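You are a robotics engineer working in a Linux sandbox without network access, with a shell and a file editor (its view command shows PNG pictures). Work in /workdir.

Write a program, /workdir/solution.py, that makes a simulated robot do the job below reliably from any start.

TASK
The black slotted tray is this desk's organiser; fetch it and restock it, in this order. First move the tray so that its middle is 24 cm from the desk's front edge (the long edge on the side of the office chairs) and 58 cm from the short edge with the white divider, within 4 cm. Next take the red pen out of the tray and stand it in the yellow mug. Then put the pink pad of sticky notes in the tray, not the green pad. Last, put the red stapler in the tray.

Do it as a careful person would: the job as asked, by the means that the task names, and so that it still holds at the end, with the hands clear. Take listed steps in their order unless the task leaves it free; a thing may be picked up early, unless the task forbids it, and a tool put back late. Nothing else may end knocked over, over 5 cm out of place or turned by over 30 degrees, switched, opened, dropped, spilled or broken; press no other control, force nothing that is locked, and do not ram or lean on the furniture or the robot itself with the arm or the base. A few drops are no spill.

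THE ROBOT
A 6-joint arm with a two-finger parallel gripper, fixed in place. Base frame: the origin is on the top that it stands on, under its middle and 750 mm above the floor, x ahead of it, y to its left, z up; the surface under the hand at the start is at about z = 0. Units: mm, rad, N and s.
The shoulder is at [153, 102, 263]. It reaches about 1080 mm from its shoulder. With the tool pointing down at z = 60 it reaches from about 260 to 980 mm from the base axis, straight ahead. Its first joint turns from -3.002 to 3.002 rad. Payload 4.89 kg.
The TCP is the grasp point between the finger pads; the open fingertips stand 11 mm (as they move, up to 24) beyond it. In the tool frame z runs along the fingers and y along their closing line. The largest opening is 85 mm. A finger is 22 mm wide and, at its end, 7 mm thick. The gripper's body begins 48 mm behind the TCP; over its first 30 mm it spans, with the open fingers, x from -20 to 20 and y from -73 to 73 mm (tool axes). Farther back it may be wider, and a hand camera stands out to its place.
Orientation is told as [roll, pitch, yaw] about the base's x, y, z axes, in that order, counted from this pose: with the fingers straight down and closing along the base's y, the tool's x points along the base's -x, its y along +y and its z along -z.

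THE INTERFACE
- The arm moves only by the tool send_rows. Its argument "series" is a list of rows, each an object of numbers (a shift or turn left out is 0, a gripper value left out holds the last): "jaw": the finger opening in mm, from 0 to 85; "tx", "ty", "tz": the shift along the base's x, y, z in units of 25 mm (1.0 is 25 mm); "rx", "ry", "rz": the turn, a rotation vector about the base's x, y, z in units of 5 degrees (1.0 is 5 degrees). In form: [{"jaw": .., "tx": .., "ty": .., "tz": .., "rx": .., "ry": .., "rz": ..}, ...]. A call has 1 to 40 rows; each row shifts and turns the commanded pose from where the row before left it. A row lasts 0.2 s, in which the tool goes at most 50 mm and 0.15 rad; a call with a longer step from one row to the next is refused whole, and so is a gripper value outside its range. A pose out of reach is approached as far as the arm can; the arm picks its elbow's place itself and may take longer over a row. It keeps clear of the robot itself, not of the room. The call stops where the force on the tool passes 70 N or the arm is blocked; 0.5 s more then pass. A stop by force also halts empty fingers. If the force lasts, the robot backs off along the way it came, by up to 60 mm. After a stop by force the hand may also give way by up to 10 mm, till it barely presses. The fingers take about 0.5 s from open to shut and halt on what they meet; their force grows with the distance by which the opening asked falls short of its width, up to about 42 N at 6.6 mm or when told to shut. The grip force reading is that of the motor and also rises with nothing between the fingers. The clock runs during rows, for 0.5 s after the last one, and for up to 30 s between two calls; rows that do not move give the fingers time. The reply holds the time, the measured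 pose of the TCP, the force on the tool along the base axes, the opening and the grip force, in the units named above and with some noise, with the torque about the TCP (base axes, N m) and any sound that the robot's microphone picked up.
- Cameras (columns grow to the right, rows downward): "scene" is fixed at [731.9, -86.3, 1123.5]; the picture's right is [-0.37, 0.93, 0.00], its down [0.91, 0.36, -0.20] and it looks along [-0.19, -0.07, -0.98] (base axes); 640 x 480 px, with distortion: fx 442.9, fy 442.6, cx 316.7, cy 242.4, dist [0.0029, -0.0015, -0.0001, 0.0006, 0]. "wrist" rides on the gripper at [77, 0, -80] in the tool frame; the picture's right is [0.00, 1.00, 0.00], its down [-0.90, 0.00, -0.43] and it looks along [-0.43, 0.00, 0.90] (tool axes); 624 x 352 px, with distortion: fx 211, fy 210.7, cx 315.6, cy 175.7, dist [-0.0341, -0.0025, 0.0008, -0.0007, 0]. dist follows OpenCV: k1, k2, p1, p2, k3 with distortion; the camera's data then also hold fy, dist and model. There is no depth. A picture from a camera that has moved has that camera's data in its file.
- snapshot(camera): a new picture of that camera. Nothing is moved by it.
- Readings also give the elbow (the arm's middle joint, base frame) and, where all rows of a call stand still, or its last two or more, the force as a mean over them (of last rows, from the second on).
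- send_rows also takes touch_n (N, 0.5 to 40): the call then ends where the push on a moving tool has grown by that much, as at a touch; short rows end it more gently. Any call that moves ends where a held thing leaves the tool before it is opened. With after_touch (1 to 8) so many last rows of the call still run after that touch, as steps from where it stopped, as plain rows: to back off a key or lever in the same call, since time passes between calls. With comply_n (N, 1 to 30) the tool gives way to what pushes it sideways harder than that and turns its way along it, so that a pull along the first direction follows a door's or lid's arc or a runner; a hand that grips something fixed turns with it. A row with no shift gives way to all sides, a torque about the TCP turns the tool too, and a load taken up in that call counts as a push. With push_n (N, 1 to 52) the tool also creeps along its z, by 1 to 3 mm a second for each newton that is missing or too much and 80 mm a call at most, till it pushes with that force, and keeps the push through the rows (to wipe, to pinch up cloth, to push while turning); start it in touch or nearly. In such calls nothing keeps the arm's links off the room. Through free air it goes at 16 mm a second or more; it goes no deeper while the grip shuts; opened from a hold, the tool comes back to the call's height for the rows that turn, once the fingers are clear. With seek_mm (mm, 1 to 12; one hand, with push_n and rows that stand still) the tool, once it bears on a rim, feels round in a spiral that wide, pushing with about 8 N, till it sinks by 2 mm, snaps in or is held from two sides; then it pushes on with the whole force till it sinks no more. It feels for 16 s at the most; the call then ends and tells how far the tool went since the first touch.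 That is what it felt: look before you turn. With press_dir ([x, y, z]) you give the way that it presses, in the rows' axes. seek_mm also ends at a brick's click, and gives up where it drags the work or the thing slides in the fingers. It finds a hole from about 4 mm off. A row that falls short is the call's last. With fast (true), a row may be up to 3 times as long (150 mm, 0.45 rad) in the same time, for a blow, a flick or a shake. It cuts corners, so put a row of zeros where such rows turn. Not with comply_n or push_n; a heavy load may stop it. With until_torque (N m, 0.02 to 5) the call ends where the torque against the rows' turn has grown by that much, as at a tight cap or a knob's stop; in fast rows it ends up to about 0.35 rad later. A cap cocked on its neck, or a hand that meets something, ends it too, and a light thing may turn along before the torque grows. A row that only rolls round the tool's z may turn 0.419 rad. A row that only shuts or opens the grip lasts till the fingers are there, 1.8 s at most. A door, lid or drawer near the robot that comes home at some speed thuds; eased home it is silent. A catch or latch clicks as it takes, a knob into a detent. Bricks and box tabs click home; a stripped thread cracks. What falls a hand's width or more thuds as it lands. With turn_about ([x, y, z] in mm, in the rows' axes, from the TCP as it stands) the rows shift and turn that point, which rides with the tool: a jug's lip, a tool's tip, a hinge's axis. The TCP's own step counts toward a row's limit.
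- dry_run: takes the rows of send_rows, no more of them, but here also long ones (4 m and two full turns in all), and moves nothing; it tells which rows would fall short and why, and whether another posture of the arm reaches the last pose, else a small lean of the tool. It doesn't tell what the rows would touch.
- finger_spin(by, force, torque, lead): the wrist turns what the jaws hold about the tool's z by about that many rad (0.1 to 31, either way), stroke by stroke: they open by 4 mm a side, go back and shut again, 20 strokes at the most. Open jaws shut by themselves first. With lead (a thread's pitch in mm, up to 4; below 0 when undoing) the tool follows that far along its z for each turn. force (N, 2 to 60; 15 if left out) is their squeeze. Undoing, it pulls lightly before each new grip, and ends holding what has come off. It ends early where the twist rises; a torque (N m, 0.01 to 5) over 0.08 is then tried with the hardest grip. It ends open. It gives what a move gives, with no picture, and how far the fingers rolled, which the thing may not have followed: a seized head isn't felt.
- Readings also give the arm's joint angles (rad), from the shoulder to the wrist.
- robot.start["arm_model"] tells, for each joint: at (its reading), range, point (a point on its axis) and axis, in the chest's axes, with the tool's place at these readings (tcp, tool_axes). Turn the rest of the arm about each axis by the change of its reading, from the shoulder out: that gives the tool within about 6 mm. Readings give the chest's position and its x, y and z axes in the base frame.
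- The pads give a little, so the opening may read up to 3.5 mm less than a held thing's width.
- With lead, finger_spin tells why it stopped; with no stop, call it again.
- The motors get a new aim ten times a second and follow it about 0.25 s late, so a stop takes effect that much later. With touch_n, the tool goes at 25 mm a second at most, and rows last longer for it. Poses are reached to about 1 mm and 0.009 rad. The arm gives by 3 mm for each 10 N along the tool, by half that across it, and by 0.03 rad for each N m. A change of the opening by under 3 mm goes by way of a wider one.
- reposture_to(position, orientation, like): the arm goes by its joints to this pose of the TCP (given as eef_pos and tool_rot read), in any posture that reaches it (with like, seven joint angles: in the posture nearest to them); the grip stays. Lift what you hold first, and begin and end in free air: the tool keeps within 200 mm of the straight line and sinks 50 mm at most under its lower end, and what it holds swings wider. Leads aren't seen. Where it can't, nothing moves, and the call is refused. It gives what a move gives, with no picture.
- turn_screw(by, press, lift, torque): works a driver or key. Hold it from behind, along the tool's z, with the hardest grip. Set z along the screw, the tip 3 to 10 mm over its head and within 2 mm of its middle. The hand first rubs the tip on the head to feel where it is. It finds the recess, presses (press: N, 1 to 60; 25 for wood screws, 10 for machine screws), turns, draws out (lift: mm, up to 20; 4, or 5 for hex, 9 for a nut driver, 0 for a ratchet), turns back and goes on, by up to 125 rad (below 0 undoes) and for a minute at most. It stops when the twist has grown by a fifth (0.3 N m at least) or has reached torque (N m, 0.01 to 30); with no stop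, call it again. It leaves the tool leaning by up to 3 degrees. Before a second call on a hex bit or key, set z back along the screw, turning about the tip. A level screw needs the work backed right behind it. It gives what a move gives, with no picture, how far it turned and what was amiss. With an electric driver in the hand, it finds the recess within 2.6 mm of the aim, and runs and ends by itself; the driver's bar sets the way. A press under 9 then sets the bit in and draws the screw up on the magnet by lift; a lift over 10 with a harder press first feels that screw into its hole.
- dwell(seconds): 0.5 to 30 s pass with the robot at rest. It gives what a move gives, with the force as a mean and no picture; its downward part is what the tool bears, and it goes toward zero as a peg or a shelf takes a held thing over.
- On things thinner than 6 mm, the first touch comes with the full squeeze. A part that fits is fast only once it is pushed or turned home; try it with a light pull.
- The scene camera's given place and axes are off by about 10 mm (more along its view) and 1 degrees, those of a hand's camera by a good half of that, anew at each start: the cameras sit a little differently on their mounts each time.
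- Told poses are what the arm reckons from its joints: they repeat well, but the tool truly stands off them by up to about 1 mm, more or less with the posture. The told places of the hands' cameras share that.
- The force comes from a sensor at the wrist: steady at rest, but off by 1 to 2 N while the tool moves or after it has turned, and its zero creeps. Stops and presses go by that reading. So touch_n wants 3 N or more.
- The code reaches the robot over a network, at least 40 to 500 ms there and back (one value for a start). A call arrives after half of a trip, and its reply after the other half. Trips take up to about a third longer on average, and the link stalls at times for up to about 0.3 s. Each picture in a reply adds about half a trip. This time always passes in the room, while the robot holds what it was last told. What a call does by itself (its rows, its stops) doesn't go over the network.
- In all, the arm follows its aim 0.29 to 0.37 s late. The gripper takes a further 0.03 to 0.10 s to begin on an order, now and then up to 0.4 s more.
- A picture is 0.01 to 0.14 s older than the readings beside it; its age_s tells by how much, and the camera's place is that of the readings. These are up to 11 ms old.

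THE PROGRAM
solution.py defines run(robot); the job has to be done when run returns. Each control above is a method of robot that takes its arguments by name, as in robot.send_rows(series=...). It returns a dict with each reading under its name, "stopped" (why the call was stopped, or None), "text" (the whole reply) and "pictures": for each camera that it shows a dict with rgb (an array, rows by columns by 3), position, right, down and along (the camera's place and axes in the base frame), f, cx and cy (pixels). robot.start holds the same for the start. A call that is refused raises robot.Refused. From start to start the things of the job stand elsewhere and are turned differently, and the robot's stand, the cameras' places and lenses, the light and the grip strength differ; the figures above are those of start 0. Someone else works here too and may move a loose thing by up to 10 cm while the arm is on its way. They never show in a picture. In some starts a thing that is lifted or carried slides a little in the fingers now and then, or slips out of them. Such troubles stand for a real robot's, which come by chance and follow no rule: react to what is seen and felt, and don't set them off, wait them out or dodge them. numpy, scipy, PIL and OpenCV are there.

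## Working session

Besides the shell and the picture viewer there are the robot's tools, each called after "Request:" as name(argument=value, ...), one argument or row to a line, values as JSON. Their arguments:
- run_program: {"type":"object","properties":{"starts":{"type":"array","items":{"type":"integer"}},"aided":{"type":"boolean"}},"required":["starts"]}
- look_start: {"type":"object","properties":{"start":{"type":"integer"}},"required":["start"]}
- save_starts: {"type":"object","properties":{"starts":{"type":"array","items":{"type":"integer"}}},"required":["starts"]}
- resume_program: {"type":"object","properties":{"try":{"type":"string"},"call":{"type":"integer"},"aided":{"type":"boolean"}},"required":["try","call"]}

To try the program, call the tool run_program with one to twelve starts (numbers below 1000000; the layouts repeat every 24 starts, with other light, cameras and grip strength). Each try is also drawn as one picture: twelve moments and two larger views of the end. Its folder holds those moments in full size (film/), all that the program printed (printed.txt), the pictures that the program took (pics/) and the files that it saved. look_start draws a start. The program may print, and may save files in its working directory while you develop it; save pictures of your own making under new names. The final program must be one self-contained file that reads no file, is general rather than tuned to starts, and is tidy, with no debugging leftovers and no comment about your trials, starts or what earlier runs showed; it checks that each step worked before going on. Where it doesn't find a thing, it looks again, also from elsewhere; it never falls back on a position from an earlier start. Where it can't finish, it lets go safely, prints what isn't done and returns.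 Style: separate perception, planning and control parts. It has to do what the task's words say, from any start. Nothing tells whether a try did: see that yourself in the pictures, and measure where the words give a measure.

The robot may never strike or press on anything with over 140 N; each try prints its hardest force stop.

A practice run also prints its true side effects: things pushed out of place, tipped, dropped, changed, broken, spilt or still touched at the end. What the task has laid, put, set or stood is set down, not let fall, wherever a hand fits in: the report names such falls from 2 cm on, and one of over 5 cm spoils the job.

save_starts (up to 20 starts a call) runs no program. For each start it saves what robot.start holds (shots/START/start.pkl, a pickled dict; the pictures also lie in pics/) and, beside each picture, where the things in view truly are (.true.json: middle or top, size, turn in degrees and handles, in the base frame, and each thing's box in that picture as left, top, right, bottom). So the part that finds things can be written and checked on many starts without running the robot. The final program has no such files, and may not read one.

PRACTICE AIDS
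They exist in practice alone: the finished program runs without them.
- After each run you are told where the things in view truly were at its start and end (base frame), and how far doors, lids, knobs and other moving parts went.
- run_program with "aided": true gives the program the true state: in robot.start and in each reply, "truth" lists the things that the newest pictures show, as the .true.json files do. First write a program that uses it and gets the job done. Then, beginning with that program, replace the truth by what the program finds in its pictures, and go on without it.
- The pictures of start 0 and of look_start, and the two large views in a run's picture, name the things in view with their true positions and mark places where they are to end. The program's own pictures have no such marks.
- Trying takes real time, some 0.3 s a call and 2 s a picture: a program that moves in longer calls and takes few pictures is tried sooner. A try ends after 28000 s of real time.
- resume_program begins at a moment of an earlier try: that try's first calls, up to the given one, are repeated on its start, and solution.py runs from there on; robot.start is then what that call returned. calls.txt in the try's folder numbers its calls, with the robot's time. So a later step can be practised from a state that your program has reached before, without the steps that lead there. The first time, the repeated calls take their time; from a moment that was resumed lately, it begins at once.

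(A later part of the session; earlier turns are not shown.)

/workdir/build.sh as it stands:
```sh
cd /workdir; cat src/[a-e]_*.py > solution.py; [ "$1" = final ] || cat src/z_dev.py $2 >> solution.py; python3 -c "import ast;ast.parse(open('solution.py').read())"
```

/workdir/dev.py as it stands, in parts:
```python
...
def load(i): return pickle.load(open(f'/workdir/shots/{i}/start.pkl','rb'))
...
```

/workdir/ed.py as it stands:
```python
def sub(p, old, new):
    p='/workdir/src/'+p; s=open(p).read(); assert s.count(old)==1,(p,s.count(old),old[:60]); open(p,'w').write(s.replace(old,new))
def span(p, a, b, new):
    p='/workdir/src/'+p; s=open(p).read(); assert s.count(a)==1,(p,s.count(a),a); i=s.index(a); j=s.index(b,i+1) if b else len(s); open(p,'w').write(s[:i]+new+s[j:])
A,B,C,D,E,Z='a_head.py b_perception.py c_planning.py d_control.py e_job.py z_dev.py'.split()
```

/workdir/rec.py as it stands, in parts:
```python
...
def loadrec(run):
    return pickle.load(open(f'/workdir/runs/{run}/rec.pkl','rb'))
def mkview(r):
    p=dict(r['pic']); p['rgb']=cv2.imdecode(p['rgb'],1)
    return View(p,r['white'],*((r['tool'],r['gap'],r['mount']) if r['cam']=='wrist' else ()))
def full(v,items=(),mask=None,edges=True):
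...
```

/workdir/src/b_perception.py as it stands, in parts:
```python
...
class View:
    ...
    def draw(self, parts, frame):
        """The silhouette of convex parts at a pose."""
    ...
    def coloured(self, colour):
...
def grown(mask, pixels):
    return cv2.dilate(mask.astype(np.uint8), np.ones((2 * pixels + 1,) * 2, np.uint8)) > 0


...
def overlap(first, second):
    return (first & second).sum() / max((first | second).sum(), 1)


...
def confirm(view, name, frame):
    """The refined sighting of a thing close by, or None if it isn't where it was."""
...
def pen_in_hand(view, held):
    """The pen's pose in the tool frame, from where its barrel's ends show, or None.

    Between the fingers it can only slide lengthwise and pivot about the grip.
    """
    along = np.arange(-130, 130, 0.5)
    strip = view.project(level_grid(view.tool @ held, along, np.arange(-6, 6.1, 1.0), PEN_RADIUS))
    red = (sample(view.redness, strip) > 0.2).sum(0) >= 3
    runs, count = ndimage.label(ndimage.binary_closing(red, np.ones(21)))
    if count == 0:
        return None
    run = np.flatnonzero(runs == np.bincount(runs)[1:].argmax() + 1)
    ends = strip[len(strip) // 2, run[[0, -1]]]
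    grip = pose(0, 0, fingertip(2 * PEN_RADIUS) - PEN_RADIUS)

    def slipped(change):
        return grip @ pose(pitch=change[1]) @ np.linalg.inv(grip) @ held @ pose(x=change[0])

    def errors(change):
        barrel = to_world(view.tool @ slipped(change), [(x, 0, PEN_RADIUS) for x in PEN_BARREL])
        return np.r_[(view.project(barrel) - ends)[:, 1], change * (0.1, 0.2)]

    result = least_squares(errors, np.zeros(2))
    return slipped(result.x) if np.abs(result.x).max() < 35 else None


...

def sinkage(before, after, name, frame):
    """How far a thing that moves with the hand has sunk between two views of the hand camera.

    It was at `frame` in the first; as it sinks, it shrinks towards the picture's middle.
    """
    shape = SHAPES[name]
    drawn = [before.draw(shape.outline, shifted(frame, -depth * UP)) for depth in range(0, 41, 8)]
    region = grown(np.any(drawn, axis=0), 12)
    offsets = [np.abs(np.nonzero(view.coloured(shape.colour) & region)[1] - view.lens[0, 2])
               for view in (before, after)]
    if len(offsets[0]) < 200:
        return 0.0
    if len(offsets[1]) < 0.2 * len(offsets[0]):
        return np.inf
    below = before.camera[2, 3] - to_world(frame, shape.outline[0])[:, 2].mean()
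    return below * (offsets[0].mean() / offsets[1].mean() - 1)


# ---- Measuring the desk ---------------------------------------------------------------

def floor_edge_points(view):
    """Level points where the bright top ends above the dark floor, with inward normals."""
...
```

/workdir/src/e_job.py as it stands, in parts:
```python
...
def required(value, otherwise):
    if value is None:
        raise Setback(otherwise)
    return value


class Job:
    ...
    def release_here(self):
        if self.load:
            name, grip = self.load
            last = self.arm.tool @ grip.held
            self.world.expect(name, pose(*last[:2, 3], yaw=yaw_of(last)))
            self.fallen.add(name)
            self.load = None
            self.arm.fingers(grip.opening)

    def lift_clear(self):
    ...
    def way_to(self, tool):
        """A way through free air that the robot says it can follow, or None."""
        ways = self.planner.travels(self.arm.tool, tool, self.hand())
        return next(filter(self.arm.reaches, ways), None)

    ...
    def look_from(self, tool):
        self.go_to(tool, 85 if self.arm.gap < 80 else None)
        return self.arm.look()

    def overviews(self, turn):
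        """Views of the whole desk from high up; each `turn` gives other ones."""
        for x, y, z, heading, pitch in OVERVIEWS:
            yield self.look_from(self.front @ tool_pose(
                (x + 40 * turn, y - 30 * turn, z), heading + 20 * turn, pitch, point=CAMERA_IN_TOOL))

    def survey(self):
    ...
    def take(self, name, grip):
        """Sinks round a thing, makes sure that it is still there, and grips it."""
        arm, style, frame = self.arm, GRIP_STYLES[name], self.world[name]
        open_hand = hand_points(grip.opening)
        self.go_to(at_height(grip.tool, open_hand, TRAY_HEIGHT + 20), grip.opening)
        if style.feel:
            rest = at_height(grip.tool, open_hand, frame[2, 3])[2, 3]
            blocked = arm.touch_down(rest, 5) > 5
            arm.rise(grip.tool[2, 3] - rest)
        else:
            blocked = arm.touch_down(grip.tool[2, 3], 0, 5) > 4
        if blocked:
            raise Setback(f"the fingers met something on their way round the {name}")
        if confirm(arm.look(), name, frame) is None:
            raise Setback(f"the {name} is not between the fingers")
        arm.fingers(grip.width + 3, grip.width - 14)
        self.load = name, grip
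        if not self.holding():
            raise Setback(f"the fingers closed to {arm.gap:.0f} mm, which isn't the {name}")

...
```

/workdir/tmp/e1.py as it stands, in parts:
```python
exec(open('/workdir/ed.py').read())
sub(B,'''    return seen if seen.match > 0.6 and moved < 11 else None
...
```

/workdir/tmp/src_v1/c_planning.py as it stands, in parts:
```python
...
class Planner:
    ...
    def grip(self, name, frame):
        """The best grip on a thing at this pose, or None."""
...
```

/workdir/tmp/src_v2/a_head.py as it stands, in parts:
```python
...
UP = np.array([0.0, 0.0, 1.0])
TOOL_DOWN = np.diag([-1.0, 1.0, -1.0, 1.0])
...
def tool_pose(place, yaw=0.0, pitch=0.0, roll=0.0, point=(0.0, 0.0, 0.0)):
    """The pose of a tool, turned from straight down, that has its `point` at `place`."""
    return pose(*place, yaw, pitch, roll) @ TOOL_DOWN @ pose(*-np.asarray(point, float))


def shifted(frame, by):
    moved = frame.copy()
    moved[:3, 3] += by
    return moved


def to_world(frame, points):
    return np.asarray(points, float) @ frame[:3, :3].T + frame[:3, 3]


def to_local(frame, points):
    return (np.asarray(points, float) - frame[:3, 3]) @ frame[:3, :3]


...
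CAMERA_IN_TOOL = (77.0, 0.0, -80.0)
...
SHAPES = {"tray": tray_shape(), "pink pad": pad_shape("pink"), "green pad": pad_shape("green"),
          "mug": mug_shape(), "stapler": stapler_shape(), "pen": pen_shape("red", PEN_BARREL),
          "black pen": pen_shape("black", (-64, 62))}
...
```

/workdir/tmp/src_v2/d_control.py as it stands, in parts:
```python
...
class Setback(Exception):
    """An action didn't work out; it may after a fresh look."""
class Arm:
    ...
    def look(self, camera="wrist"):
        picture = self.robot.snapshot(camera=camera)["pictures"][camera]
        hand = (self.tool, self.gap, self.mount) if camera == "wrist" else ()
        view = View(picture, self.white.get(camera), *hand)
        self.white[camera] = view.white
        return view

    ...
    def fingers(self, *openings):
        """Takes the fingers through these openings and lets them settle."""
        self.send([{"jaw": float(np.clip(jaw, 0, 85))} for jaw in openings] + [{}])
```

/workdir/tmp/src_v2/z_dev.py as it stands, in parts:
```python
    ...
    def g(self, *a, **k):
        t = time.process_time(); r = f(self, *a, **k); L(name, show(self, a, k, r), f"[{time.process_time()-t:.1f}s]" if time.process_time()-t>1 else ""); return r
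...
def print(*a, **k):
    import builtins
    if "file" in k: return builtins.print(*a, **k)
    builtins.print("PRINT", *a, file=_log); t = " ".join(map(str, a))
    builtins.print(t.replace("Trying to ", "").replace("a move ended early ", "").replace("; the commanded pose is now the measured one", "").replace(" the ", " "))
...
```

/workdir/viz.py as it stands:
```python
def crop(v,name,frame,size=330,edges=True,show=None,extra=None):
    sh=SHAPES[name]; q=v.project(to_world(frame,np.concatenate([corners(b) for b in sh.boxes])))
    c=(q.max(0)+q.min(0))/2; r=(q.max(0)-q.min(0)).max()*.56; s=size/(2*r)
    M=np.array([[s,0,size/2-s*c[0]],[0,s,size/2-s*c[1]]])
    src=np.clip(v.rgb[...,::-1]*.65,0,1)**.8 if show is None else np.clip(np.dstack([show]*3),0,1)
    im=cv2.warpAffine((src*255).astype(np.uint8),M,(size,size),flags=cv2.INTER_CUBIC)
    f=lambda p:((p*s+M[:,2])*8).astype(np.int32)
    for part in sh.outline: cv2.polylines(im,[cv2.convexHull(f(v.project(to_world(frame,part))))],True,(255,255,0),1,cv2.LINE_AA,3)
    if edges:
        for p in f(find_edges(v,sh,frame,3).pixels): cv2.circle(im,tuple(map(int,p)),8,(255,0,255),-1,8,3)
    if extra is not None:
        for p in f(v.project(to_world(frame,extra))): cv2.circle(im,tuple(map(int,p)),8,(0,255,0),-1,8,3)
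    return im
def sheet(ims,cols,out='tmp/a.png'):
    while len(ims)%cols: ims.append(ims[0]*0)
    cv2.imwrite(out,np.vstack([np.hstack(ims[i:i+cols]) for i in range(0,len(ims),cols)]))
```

View /workdir/runs/020_start47/film.png

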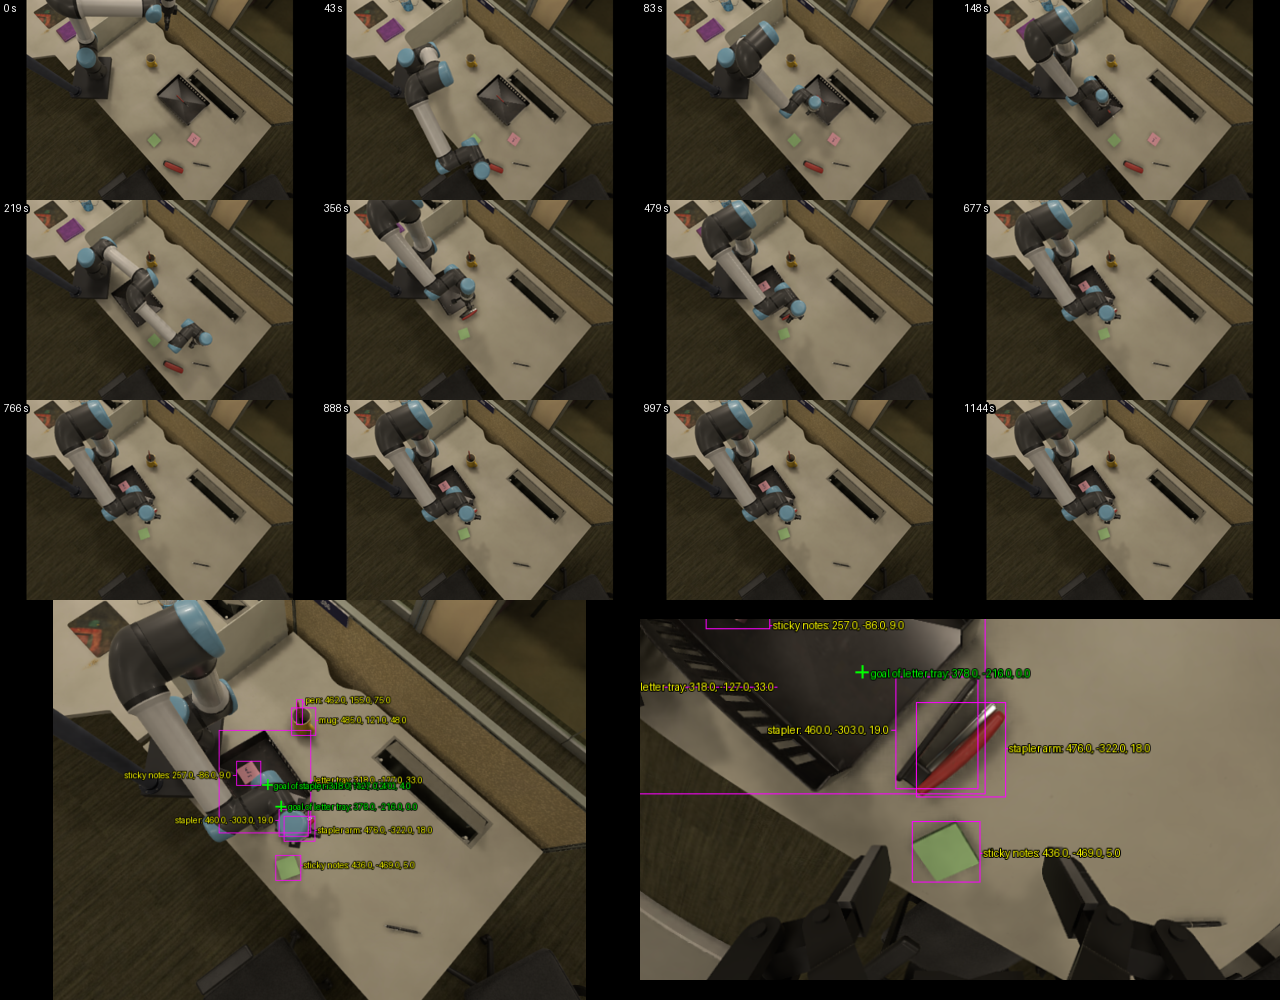

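```bash
cd /workdir && sed -i "s/print(d.split('\/')\[-1\],\*o)/print(d.split('\/')[-1],*o[:9])/" ev && cat gauge.py; cat > tmp/t1.py <<'E'
exec(open('/workdir/rec.py').read())
R=loadrec('020_start47')
ims=[]
for i in (58,59,60,68):
    r=R[i]; v=mkview(r); f=r['tool']@r['held']
    ims.append(full(v,[('stapler',f)],edges=False)[60:,170:540])
R=loadrec('019_start23')
for i in (55,57,67,72):
    r=R[i]; v=mkview(r); f=r['tool']@r['held']
    ims.append(full(v,[('stapler',f)],edges=False)[60:,170:540])
sheet(ims,4)
E
python3 tmp/t1.py; grep -h "SLID" runs/0{16,17,18,19,20}_*/log.txt | sed -e 's/.*gap=/gap=/' -e 's/ F=.*SLID/ /' -e 's/\.0//g' | awk '{print}' | cut -c1-90 | grep -v "pen \[" | sort -k3,3 | head -70
```

```text
exec(open('/workdir/rec.py').read())
import re,collections
S=collections.defaultdict(list)
for run in sorted(sum((glob.glob(f'runs/{a}_*') for a in sys.argv[1:]),[])):
    R=loadrec(run[5:]); ref=None
    for l in open(f'{run}/log.txt'):
        m=re.match(r'snap (\d+) w (\w+)',l)
        if m:
            k=int(m[1])
            if m[2]=='take': ref=k+1; v0=None
        m=re.match(r'sunk (\D+) (-?\w+) true (-?\d+)',l)
        if m:
            nm=m[1]; v0=v0 or mkview(R[ref]); v=mkview(R[k]); t=int(m[3]); held=R[k]['held']
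            if nm=='pen':
                a,b=pen_in_hand(v0,held),pen_in_hand(v,held); x=99 if b is None or a is None else lowest(v.tool@a,thing_points('pen'))-lowest(v.tool@b,thing_points('pen'))
                if v.gap<3: continue
            else:
                mk='pen' if nm=='tray' else nm
                if mk not in R[ref]['seen']: continue
                sh=SHAPES[mk]; reg=grown(v0.draw(sh.outline,R[ref]['seen'][mk]),15)&v0.valid&v.valid
                x=min(99,sinkage(v0,v,mk,R[ref]['seen'][mk]))
            S[nm,'ok' if t<4 else 'small' if t<11 else 'BIG'].append(round(x))
for k in sorted(S):
    x=sorted(S[k]); print(k,len(x),x if len(x)<16 else (x[:6],x[len(x)//2],x[-6:]))
gap=11.6 g=29  letter tray [-9, 10, 37] [322, -128, 112, 49, 24] stickynotes[197,-97,31,-1
gap=2.6 g=25  letter tray [-7, -0, 36] [708, -170, 33, 45, 0] pen[710,-171,9,-46,18] 
gap=2.7 g=40  letter tray [-0, -0, 9] [345, -248, 44, 61, 1] pen[336,-247,19,-25,54] 
gap=2.7 g=40  letter tray [-11, -1, 18] [580, -182, 33, 57, 0] pen[571,-180,8,-29,54] 
gap=2.9 g=24  letter tray [-2, -1, 18] [352, -251, 33, 57, 0] pen[363,-237,9,-34,179] 
gap=3.1 g=26  letter tray [-0, -0, 5] [424, -160, 45, 9, 1] pen[424,-160,22,-81,1] 
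gap=3.2 g=17  letter tray [0, -1, 8] [465, -163, 58, 57, 0] pen[465,-163,35,-33,0] 
gap=3.2 g=20  letter tray [-1, -0, 8] [349, -249, 43, 57, 1] pen[347,-252,19,-33,54] 
gap=3.3 g=25  letter tray [0, -1, 7] [701, -168, 60, 45, 0] pen[704,-169,37,-46,18] 
gap=6.3 g=29  letter tray [1, -2, -5] [304, -132, 94, 47, 18] 
gap=7.3 g=29  letter tray [-7, 11, 49] [303, -132, 96, 47, 19] stickynotes[182,-87,30,-132
gap=35.2 g=21  stapler [1, 0, 4] [426, -272, 45, -139, 0] 
gap=35.2 g=36  stapler [-1, 1, 29] [463, -339, 20, 57, 0] 
gap=35.5 g=21  stapler [-1, 1, 34] [620, -440, 16, 58, 0] 
gap=35.5 g=37  stapler [-10, 1, 35] [616, -450, 16, 58, 0] 
gap=35.5 g=44  stapler [0, 1, 34] [625, -513, 16, -27, 0] 
gap=35.6 g=24  stapler [0, 0, 33] [624, -436, 16, -121, 0] 
gap=35.6 g=24  stapler [1, -0, 31] [582, -586, 16, -115, 0] 
gap=35.6 g=28  stapler [1, -0, 34] [676, -467, 16, -30, 0] 
gap=35.6 g=29  stapler [-3, -1, 32] [687, -249, 17, -123, 3] 
gap=36 g=25  stapler [-4, 0, 33] [624, -437, 16, -122, 0] 
gap=36 g=43  stapler [-12, 1, 35] [601, -530, 17, -112, 1] 
gap=37.1 g=28  stapler [-3, 1, 6] [606, -521, 43, -114, 22] 
gap=37.2 g=36  stapler [2, 7, 31] [524, -374, 20, 57, 13] 
gap=37.3 g=0  stapler [2, -1, 33] [839, -491, 16, -123, 0] 
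gap=61.6 g=0  stapler [0, 0, 4] [382, -349, 20, 53, 0] 
gap=61.9 g=0  sticky notes [1, 0, 35] [558, -431, 5, 54, 0] 
gap=62 g=0  sticky notes [-100, 1, 30] [413, -249, 9, -134, 0] 
gap=62.4 g=0  sticky notes [-24, 20, 81] [416, -379, 9, -32, 0] 
gap=62.5 g=0  sticky notes [-48, -1, 29] [329, -236, 9, 57, 0] 
gap=75.9 g=31  sticky notes [1, 0, 5] [356, -476, 34, 9, 0] 
gap=76 g=24  sticky notes [-1, -0, 4] [568, -396, 34, 165, 0] 
gap=76 g=28  sticky notes [-0, -1, 4] [290, -212, 9, 57, 0] 
```

View /workdir/tmp/a.png

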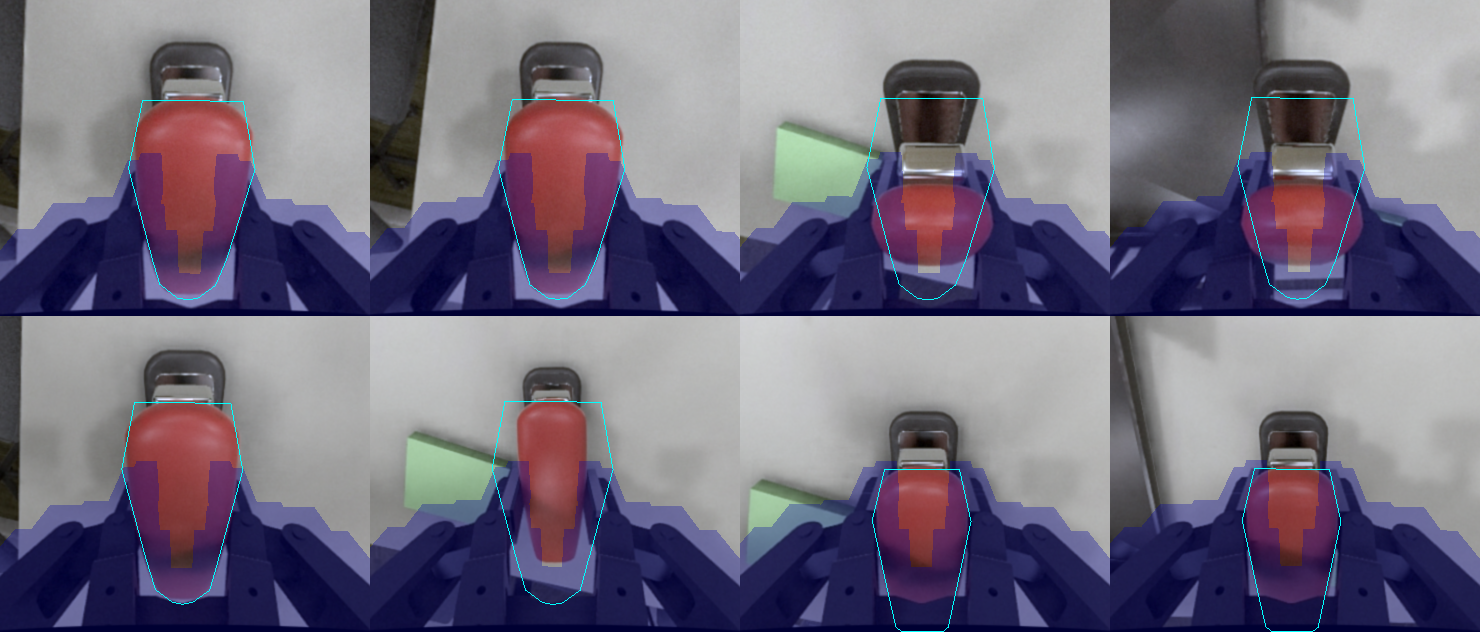

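```bash
cd /workdir && cat > tmp/g2.py <<'E'
exec(open('/workdir/rec.py').read())
import re,collections
S=collections.defaultdict(list)
for run in sorted(sum((glob.glob(f'runs/{a}_*') for a in sys.argv[1:]),[])):
    R=loadrec(run[5:]); ref=None
    for l in open(f'{run}/log.txt'):
        m=re.match(r'snap (\d+) w (\w+)',l)
        if m:
            k=int(m[1])
            if m[2]=='take': ref=k+1; v0=None
        m=re.match(r'sunk (\D+) (-?\w+) true (-?\d+)',l)
        if m and m[1] in('stapler','pink pad'):
            nm=m[1]; v0=v0 or mkview(R[ref]); v=mkview(R[k]); t=int(m[3]); sh=SHAPES[nm]; frame=R[ref]['seen'][nm]
            drawn = [v0.draw(sh.outline, shifted(frame, -depth * UP)) for depth in range(0, 41, 8)]
            region = grown(np.any(drawn, axis=0), 12)
            a,b=(x.coloured(sh.colour)&region for x in (v0,v))
            top=[np.percentile(np.nonzero(x)[0],3) for x in (a,b)]
            S[nm,'ok' if t<4 else 'small' if t<11 else 'BIG'].append((round(50*(1-overlap(a,b))),round(top[1]-top[0]),t,run[5:8]+'_'+run.split('start')[1],k))
for k in sorted(S):
    x=sorted(S[k]); print(k,len(x),'med',x[len(x)//2][0],*(x[:5] if k[1]=='BIG' else x[-7:]), 'top',*sorted(x,key=lambda e:-abs(e[1]))[:3])
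E
python3 tmp/g2.py 018 019 020 | sed -e "s/'//g" -e 's/, /,/g'
```

```text
(pink pad,ok) 228 med 2 (5,-2,2,019_25,67) (5,5,-1,019_12,51) (6,2,3,018_12,61) (7,-8,3,020_51,46) (9,-11,3,020_43,48) (9,-11,3,020_43,49) (10,-11,3,020_43,47) top (9,-11,3,020_43,48) (9,-11,3,020_43,49) (10,-11,3,020_43,47)
(pink pad,small) 11 med 7 (7,-8,4,020_51,47) (7,-6,4,018_6,54) (8,-5,4,018_6,49) (8,-5,5,018_6,50) (8,-5,5,018_6,52) (8,-5,5,018_6,53) (8,-4,4,018_6,51) top (7,-8,4,020_51,47) (7,-6,4,018_6,54) (8,-5,4,018_6,49)
(stapler,BIG) 28 med 22 (16,-2,30,018_16,89) (16,-2,30,018_16,90) (17,-5,34,019_22,54) (18,-8,34,018_16,80) (18,-1,33,019_12,63) top (23,-20,33,019_10,102) (24,-19,33,020_45,64) (22,18,34,018_16,73)
(stapler,ok) 195 med 1 (6,-1,0,018_6,66) (6,-1,0,018_6,67) (6,-1,0,018_6,68) (6,-1,0,018_6,70) (6,-1,0,018_6,71) (6,-1,1,018_6,69) (7,-1,0,018_6,72) top (3,-3,3,019_25,85) (3,-3,3,019_25,86) (1,-2,0,019_35,103)
(stapler,small) 3 med 4 (4,-3,5,020_50,79) (4,-2,4,020_51,56) (4,-2,4,020_51,57) top (4,-3,5,020_50,79) (4,-2,4,020_51,56) (4,-2,4,020_51,57)
```

```bash
cd /workdir && sed -i "s/glob.glob(f'runs\/{a}_\*')/glob.glob(f'runs\/{a}*')/" tmp/g2.py && python3 tmp/g2.py 020_start47 018_start10| sed -e "s/'//g" -e 's/, /,/g' | grep BIG; ./lg 020_start50 "approach pen" 200 170 | grep -E "PRINT|SLID|^sunk pen [1-9][0-9]|^approach|T:"; ./lg 020_start43 "approach stapler" 6 200
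```

```text
(stapler,BIG) 16 med 27 (20,-8,33,018_10,84) (20,-8,33,018_10,85) (21,-8,33,018_10,86) (21,-7,33,018_10,81) (21,-7,33,018_10,82) top (20,-8,33,018_10,84) (20,-8,33,018_10,85) (21,-8,33,018_10,86)
approach pen (373.9,-212.2,4 y-49.2) -> ((345,-179,28.9 [0,0,-49]),30,9,(524,-25,57.9 [0,0,-45]),(554.9,-56.1,30 y-45)) mark (372.3,-213,0 y-45) [13.8s]
send n=3 t=140.5 (346,-179,27.9 [0,0,-49]) gap=12 g=22 F=[0,0.3,-0.5] [-0.05,-0.01,-0.01] T:pen[373,-212,9,-49,3] 
send n=6 t=143.8 (410,-236,57.7 [0,0,-49]) gap=0 g=18 F=[-0.2,0.7,-0.7] [-0.11,-0.02,-0.01] T:SLID pen [10,-3,29] [429,-263,10,-48,54] 
PRINT Trying to stand the red pen in the mug: the pen slipped out of the fingers.
approach pen (429.5,-263.2,4 y-48.4) -> ((400,-230,28.9 [0,0,-48]),30,9,(524,-25,57.9 [0,0,-45]),(555,-55.7,30 y-45)) mark (372.3,-213,0 y-45) [8.4s]
send n=3 t=178.3 (400,-231,27.5 [0,0,-48]) gap=10 g=22 F=[-0.1,0,-0.2] [0,-0.02,-0.01] T:pen[429,-263,10,-48,58] 
send n=3 t=183.3 (450,-273,58.2 [0,0,-49]) gap=10 g=22 F=[-1,0.4,0.1] [-0.06,-0.14,-0.01] T:SLID pen [-18,0,19] [490,-319,22,-49,56] 
sunk pen 25 true 37 
send n=3 t=184.8 (451,-273,104.5 [0,0,-48]) gap=0 g=16 F=[-0.4,0.2,-0.9] [-0.04,-0.06,-0.01] T:SLID pen [7,-1,52] [486,-314,16,-48,54] 
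PRINT Trying to stand the red pen in the mug: the pen slipped out of the fingers.
approach pen (488.2,-316.5,4 y-48) -> ((459,-284,28.9 [0,0,-48]),30,7,(524,-25,57.9 [0,0,-45]),(554.9,-56,30 y-45)) mark (372.3,-213,0 y-45) [9.0s]
send n=3 t=219 (459,-284,27.6 [0,0,-48]) gap=10 g=22 F=[-0.1,-0.2,-0.6] [0.01,-0.02,0] T:pen[486,-315,16,-48,56] 
PRINT Trying to stand the red pen in the mug: the pen has shifted in the fingers.
send n=2 t=251.3 (422,74,117.8 [-3,88,-48]) gap=29.5 g=0 F=[-0.2,-0.3,-0.2] T:pen[406,82,76,-28,78] 
approach pink pad (477,-465.5,0 y146.1) -> ((477,-465,15.4 [0,0,-34]),85,7,(327,-160,48.4 [0,0,-49]),(326.5,-160.5,4 y131.3)) mark (372.3,-213,0 y-45) [7.4s]
send n=31 {touch_n: 4} t=282.7 (477,-466,19.4 [0,0,-34]) gap=85 g=0 F=[-0.5,0.1,0.7] row 28: the force on the tool chan T:stickynotes[559,-432,5,55,0] 
PRINT Trying to put the pink pad in the tray: the fingers met something on their way round the pink pad.
approach pink pad (558.1,-432,0 y144.9) -> ((558,-432,15.4 [0,0,-35]),85,6,(327,-160,48.4 [0,0,-49]),(326.5,-160.5,4 y131.3)) mark (372.3,-213,0 y-45) [3.5s]
send n=3 t=312.9 (558,-432,48.4 [0,0,-35]) gap=61.9 g=0 F=[0,0,-0.6] T:SLID sticky notes [1,0,35] [558,-431,5,54,0] 
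PRINT Trying to put the pink pad in the tray: the pink pad slipped out of the fingers.
approach pink pad (557.4,-431.5,0 y143.8) -> ((557,-431,15.4 [0,0,-36]),85,6,(327,-160,48.4 [0,0,-49]),(326.5,-160.5,4 y131.3)) mark (372.3,-213,0 y-45) [4.6s]
approach stapler (585.1,-627.8,0 y108.2) -> ((585,-628,25.4 [0,0,-72]),62,5,(425,-273,58.4 [0,0,-139]),(425.5,-273.2,4 y41.3)) mark (372.3,-213,0 y-45) [4.7s]
approach stapler (771,-551.1,0 y-81.2) -> ((771,-551,25.4 [0,0,-81]),62,5,(416,-292,58.4 [0,0,-123]),(415.9,-292.1,4 y-122.8)) mark (339.4,-249.2,0 y-45.2) [5.1s]
send n=1 t=307.8 (771,-551,103.2 [0,0,-81]) gap=62 g=0 F=[-0.3,2,1.8] T:stapler[719,-490,16,106,0] 
send n=26 {touch_n: 5} t=312 (771,-552,61.6 [0,0,-81]) gap=62 g=1 F=[0.1,0.3,2.9] row 17: the force on the tool chan [(heard,thud)] 
send n=13 {touch_n: 5} t=313.6 (771,-552,59 [0,0,-81]) gap=62 g=1 F=[1.3,-1.4,3.2] row 4: the force on the tool chang 
PRINT Trying to put the stapler in the tray: the fingers met something on their way round the stapler.
send n=8 t=316.1 (771,-551,182.4 [0,0,-81]) gap=62 g=0 F=[-0.2,-0.1,-0.3] 
```

```bash
cd /workdir && ./lg 020_start50 "t=219 " 48 190 | grep -v "^snap.*carry" | tail -26
```

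```text
sunk pen -1 true 1 
pen_drops held (-44,0,24.9 [0,0,0]) mug (428.2,70.5,0 y97.8) 
send n=10 t=235.9 (524,-25,134.3 [0,50,-45]) gap=9.6 g=22 F=[0.1,0.7,-2.1] [0.09,0.21,0.02] 
snap 50 w updated<aim_pen<stand_pen 
pen_drops held (-44,0,15.9 [0,-12,0]) mug (425.1,71.8,0 y118.5) 
send n=4 t=237.8 (520,-23,187.7 [0,50,-45]) gap=9.6 g=22 F=[0.2,0.8,-2.2] [0.09,0.23,0.01] 
send n=9 t=240.3 (422,74,227.6 [-3,88,-48]) gap=9.6 g=22 F=[0.5,0.7,-2.9] [0.27,0.39,0.05] 
snap 51 w updated<aim_pen<stand_pen 
PRINT Trying to stand the red pen in the mug: the pen has shifted in the fingers.
send n=40 {touch_n: 4} t=248.9 (422,74,117.9 [-3,88,-48]) gap=9.6 g=22 F=[-0.7,0.4,1.8] [-0.02,-0.03,-0.02] row 40: the force on the tool chan 
send n=3 {touch_n: 4} t=250 (422,74,117.9 [-3,88,-48]) gap=9.6 g=21 F=[-0.2,0.3,1] [0.01,0.01,0.02] row 2: the force on the tool chang 
send n=2 t=251.3 (422,74,117.8 [-3,88,-48]) gap=29.5 g=0 F=[-0.2,-0.3,-0.2] T:pen[406,82,76,-28,78] 
send n=7 t=253.4 (422,75,218.6 [-3,88,-48]) gap=29.5 g=0 F=[-0.2,-0.2,-0.2] 
send n=31 t=260.5 (365,60,221.3 [0,-18,11]) gap=85 g=0 F=[-1.7,-1.4,-0.1] 
snap 52 w look_at:mug<locate:mug 
locate mug (428.3,70.8,0 y96.6) [ 0.74 1. 302.88] 
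send n=19 t=265.5 (496,-487,199.4 [0,7,-48]) gap=85 g=0 F=[-0.7,-0.6,1.7] 
snap 53 w look_at:pink pad<locate:pink pad 
locate pink pad (476.7,-465.3,0 y56.2) [ 0.99 1. 274.16] 
send n=5 t=271.2 (476,-465,120.4 [0,0,-34]) gap=85 g=0 F=[-0.2,-1.6,1.7] 
snap 54 w approach:pink pad<g:approach 
approach pink pad (477,-465.5,0 y146.1) -> ((477,-465,15.4 [0,0,-34]),85,7,(327,-160,48.4 [0,0,-49]),(326.5,-160.5,4 y131.3)) mark (372.3,-213,0 y-45) [7.4s]
send n=1 t=276.4 (477,-466,96.2 [0,0,-34]) gap=85 g=0 F=[-0.3,-1.2,2] 
send n=31 {touch_n: 4} t=282.7 (477,-466,19.4 [0,0,-34]) gap=85 g=0 F=[-0.5,0.1,0.7] row 28: the force on the tool chan T:stickynotes[559,-432,5,55,0] 
send n=5 {touch_n: 4} t=283.7 (477,-466,19.4 [0,0,-34]) gap=85 g=0 F=[-0.3,0,0.4] row 2: the force on the tool chang 
send n=1 t=284.6 (478,-466,23.6 [0,0,-34]) gap=85 g=0 F=[0.3,0.2,-0.6] 
```

```bash
cd /workdir && cat > tmp/t1.py <<'E'
exec(open('/workdir/rec.py').read())
R=loadrec('020_start50')
ims=[]
for i in (49,50,51):
    r=R[i]; v=mkview(r); h=R[49]['held']; g=pen_in_hand(v,h)
    t=[t for t in r['truth'] if t['name']=='pen']; print(i,g is not None and Rotation.from_matrix((g@TOOL_DOWN)[:3,:3]).as_euler('xyz',degrees=True).round(), t and (to_local(r['tool'],t[0]['centre']).round(),t[0]))
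    ims.append(full(v,[('pen',r['tool']@(h if g is None else g))],edges=False)[:,170:540])
sheet(ims,3)
E
python3 tmp/t1.py
```

```text
49 [  0. -11.  -0.] (array([-40.,  -1.,  11.]), {'name': 'pen', 'centre': [552.0, -54.0, 47.0], 'size': [142.0, 12.0, 10.0], 'yaw': -45.0, 'tilt': 56, 'foot_top_z': [32.0, 62.0]})
50 [  0. -12.  -0.] (array([-40.,  -1.,  11.]), {'name': 'pen', 'centre': [536.0, -38.0, 96.0], 'size': [142.0, 12.0, 10.0], 'yaw': -45.0, 'tilt': 66, 'foot_top_z': [42.0, 151.0]})
51 False (array([-40.,  -1.,  12.]), {'name': 'pen', 'centre': [414.0, 81.0, 187.0], 'size': [142.0, 12.0, 10.0], 'yaw': -44.0, 'tilt': 85, 'foot_top_z': [115.0, 258.0]})
```

View /workdir/tmp/a.png

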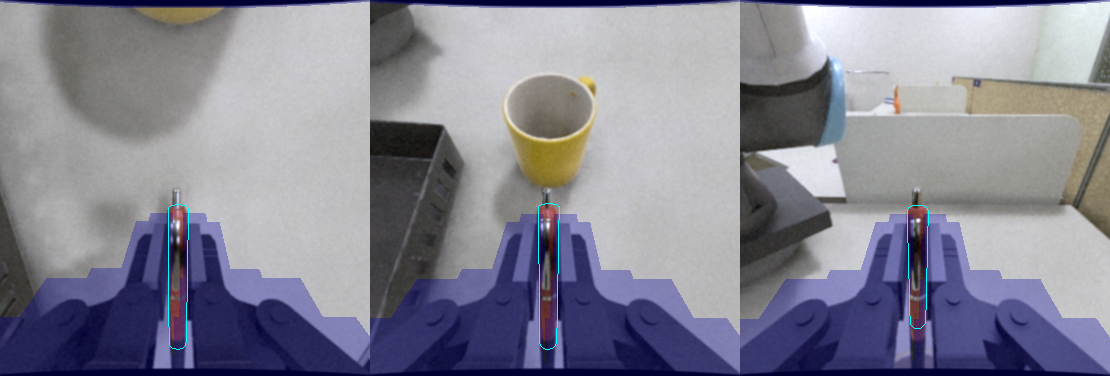

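```bash
cd /workdir && cat > tmp/pih.py <<'E'
exec(open('/workdir/rec.py').read())
import os
if not os.path.exists('tmp/pih.pkl') or len(sys.argv)>1:
    D=[]
    for run in sorted(sum((glob.glob(f'runs/{a}_*') for a in sys.argv[1:]),[])):
        h=None
        for k,r in enumerate(loadrec(run[5:])):
            if r['by'][0]=='take:pen': h=None
            if r['by'][0] in('carry:pen','updated') and r['gap']>5:
                h=r['held'] if h is None else h; D.append((run[5:],k,r,h))
    pickle.dump(D,open('tmp/pih.pkl','wb'))
E=[]
for run,k,r,h in pickle.load(open('tmp/pih.pkl','rb')):
    t=[t for t in r['truth'] or [] if t['name']=='pen' and np.linalg.norm(t['centre']-r['tool'][:3,3])<90]
    if not t: continue
    g=pen_in_hand(mkview(r),h)
    if g is None: E.append((99,run,k)); continue
    f=r['tool']@g; z=to_world(f,[(x,0,5) for x in(-71,71)])[:,2]; c=to_world(f,(0,0,5))
    E.append((round(max(np.linalg.norm(c-t[0]['centre']),abs(z.min()-4*np.sqrt(1-f[2,0]**2)-t[0]['foot_top_z'][0])),1),run,k))
E.sort(); print(len(E),E[len(E)//2][0],E[int(len(E)*.9)][0],*[f"{a}:{b}/{c}" for a,b,c in E[-12:]])
E
python3 tmp/pih.py 018 019 020; python3 - <<'E'
exec(open('/workdir/ed.py').read())
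sub(B,'ndimage.binary_closing(red, np.ones(21))','ndimage.binary_closing(red, np.ones(91))')
E
python3 tmp/pih.py
```

```text
419 3.0 4.6 7.4:018_start3/34 7.6:019_start12/37 7.7:018_start8/48 7.9:019_start25/51 10.5:018_start10/39 11.0:019_start10/65 11.3:019_start35/56 11.5:020_start50/37 12.6:019_start35/57 99:018_start12/24 99:018_start16/33 99:020_start50/51
419 3.0 4.6 7.1:018_start9/37 7.4:018_start3/34 7.6:019_start12/37 7.7:018_start8/48 7.9:019_start25/51 10.5:018_start10/39 11.0:019_start10/65 11.3:019_start35/56 11.5:020_start50/37 12.6:019_start35/57 99:018_start12/24 99:018_start16/33
```

```bash
cd /workdir && cat > tmp/t1.py <<'E'
exec(open('/workdir/rec.py').read())
ims=[]
for run,k,r,h in pickle.load(open('tmp/pih.pkl','rb')):
    if (run,k) in [('018_start12',24),('018_start16',33),('019_start35',56),('019_start35',57),('020_start50',37)]:
        v=mkview(r); g=pen_in_hand(v,h); t=[t for t in r['truth'] if t['name']=='pen'][0]
        print(run,k,r['by'][0],r['gap'],to_local(r['tool'],t['centre']).round(),t['foot_top_z'],r['tool'][2,3])
        ims.append(full(v,[('pen',r['tool']@(h if g is None else g))],edges=False)[100:,250:450])
sheet(ims,5)
E
python3 tmp/t1.py
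```

```text
018_start12 24 carry:pen 6.0 [-47.  52.  50.] [4.0, 14.0] 58.4
018_start16 33 carry:pen 11.5 [-39.  -1.  48.] [2.0, 18.0] 58.0
019_start35 56 carry:pen 12.4 [-42.   1.  23.] [22.0, 47.0] 58.2
019_start35 57 carry:pen 12.7 [-41.   1.  35.] [-2.0, 48.0] 57.9
020_start50 37 carry:pen 10.0 [-61.  -0.  36.] [-4.0, 48.0] 58.2
```

View /workdir/tmp/a.png

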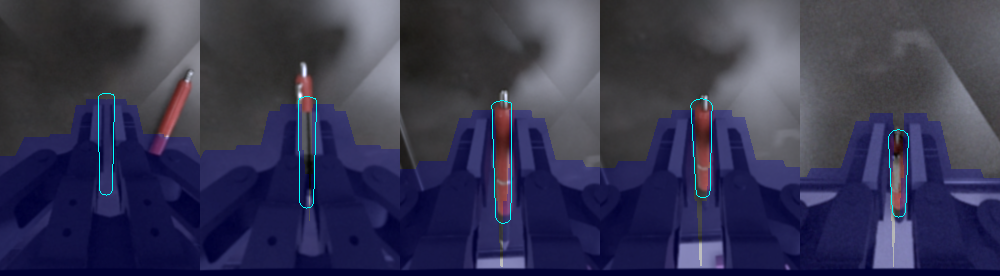

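```bash
cd /workdir && cat > tmp/e1.py <<'EOF'
exec(open('/workdir/ed.py').read())
span(B,'def sinkage(before','# ---- Measuring the desk','''def sinkage(before, after, name, frame):
    """How far a thing that moves with the hand has sunk between two views of the hand camera.

    It was at `frame` in the first. As it slides, it shrinks towards the picture's middle; as
    it pivots, one end dips and its silhouette changes. A pen in the tray is free to roll.
    """
    shape = SHAPES[name]
    drawn = [before.draw(shape.outline, shifted(frame, -depth * UP)) for depth in range(0, 41, 8)]
    region = grown(np.any(drawn, axis=0), 12)
    was, now = (view.coloured(shape.colour) & region for view in (before, after))
    if was.sum() < 200:
        return 0.0
    if now.sum() < 0.2 * was.sum():
        return np.inf
    spreads = [np.abs(np.nonzero(mask)[1] - before.lens[0, 2]).mean() for mask in (was, now)]
    below = before.camera[2, 3] - to_world(frame, shape.outline[0])[:, 2].mean()
    dip = 0.0 if name == "pen" else 38 * (1 - overlap(was, now))
    return max(below * (spreads[0] / spreads[1] - 1), dip)


''')
sub(E,'''            self.arm.fingers(grip.opening)
''','''            self.arm.fingers(grip.width + 4)
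            self.arm.fingers(grip.opening)
''')
sub(E,'''            yield self.look_from(self.front @ tool_pose(
                (x + 40 * turn, y - 30 * turn, z), heading + 20 * turn, pitch, point=CAMERA_IN_TOOL))
''','''            eye = (x + 40 * turn, y - 30 * turn, z)
            tool = self.front @ tool_pose(eye, heading + 20 * turn, pitch, point=CAMERA_IN_TOOL)
            if self.way_to(tool):
                yield self.look_from(tool)
''')
sub(E,'''        if style.feel:
''','''        required(confirm(arm.look(), name, frame), f"the {name} is no longer where it was")
        if style.feel:
''')
sub(E,'''        if confirm(arm.look(), name, frame) is None:
            raise Setback(f"the {name} is not between the fingers")
''','''        required(confirm(arm.look(), name, frame), f"the {name} is not between the fingers")
''')
EOF
python3 tmp/e1.py && sh build.sh && python3 gauge.py 018 019 020; grep -n "stapler" runs/020_start47/calls.txt | head -3; sed -n 1,3p runs/020_start47/calls.txt; grep -n -E " 3(19|2[0-7])\.[0-9]" runs/020_start47/calls.txt | cut -c1-100
```

```text
('pen', 'BIG') 6 [-1, 11, 21, 23, 25, 99]
('pen', 'ok') 265 ([-1, -1, -1, -1, -1, -1], 0, [0, 0, 0, 0, 0, 0])
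('pen', 'small') 36 ([-2, -2, -2, -2, -2, -1], 0, [0, 0, 0, 0, 0, 0])
('pink pad', 'ok') 228 ([0, 0, 0, 0, 0, 0], 1, [4, 5, 5, 7, 7, 7])
('pink pad', 'small') 11 [4, 4, 5, 5, 5, 5, 6, 6, 6, 6, 6]
('stapler', 'BIG') 28 ([21, 21, 21, 21, 21, 21], 23, [28, 28, 30, 30, 30, 33])
('stapler', 'ok') 195 ([0, 0, 0, 0, 0, 0], 1, [4, 4, 4, 4, 5, 5])
('stapler', 'small') 3 [3, 3, 3]
('tray', 'BIG') 4 [0, 7, 21, 33]
('tray', 'ok') 127 ([0, 0, 0, 1, 1, 1], 1, [3, 3, 3, 3, 4, 5])
('tray', 'small') 14 [1, 2, 4, 4, 5, 5, 6, 6, 6, 6, 6, 6, 7, 8]
1 0.1 s snapshot
2 0.3 s snapshot
3 0.7 s dry_run
209:209 319.9 s send_rows
210:210 320.0 s snapshot
211:211 321.2 s send_rows
212:212 321.3 s snapshot
213:213 326.1 s send_rows
214:214 326.1 s snapshot
215:215 327.5 s send_rows
216:216 327.6 s snapshot
```

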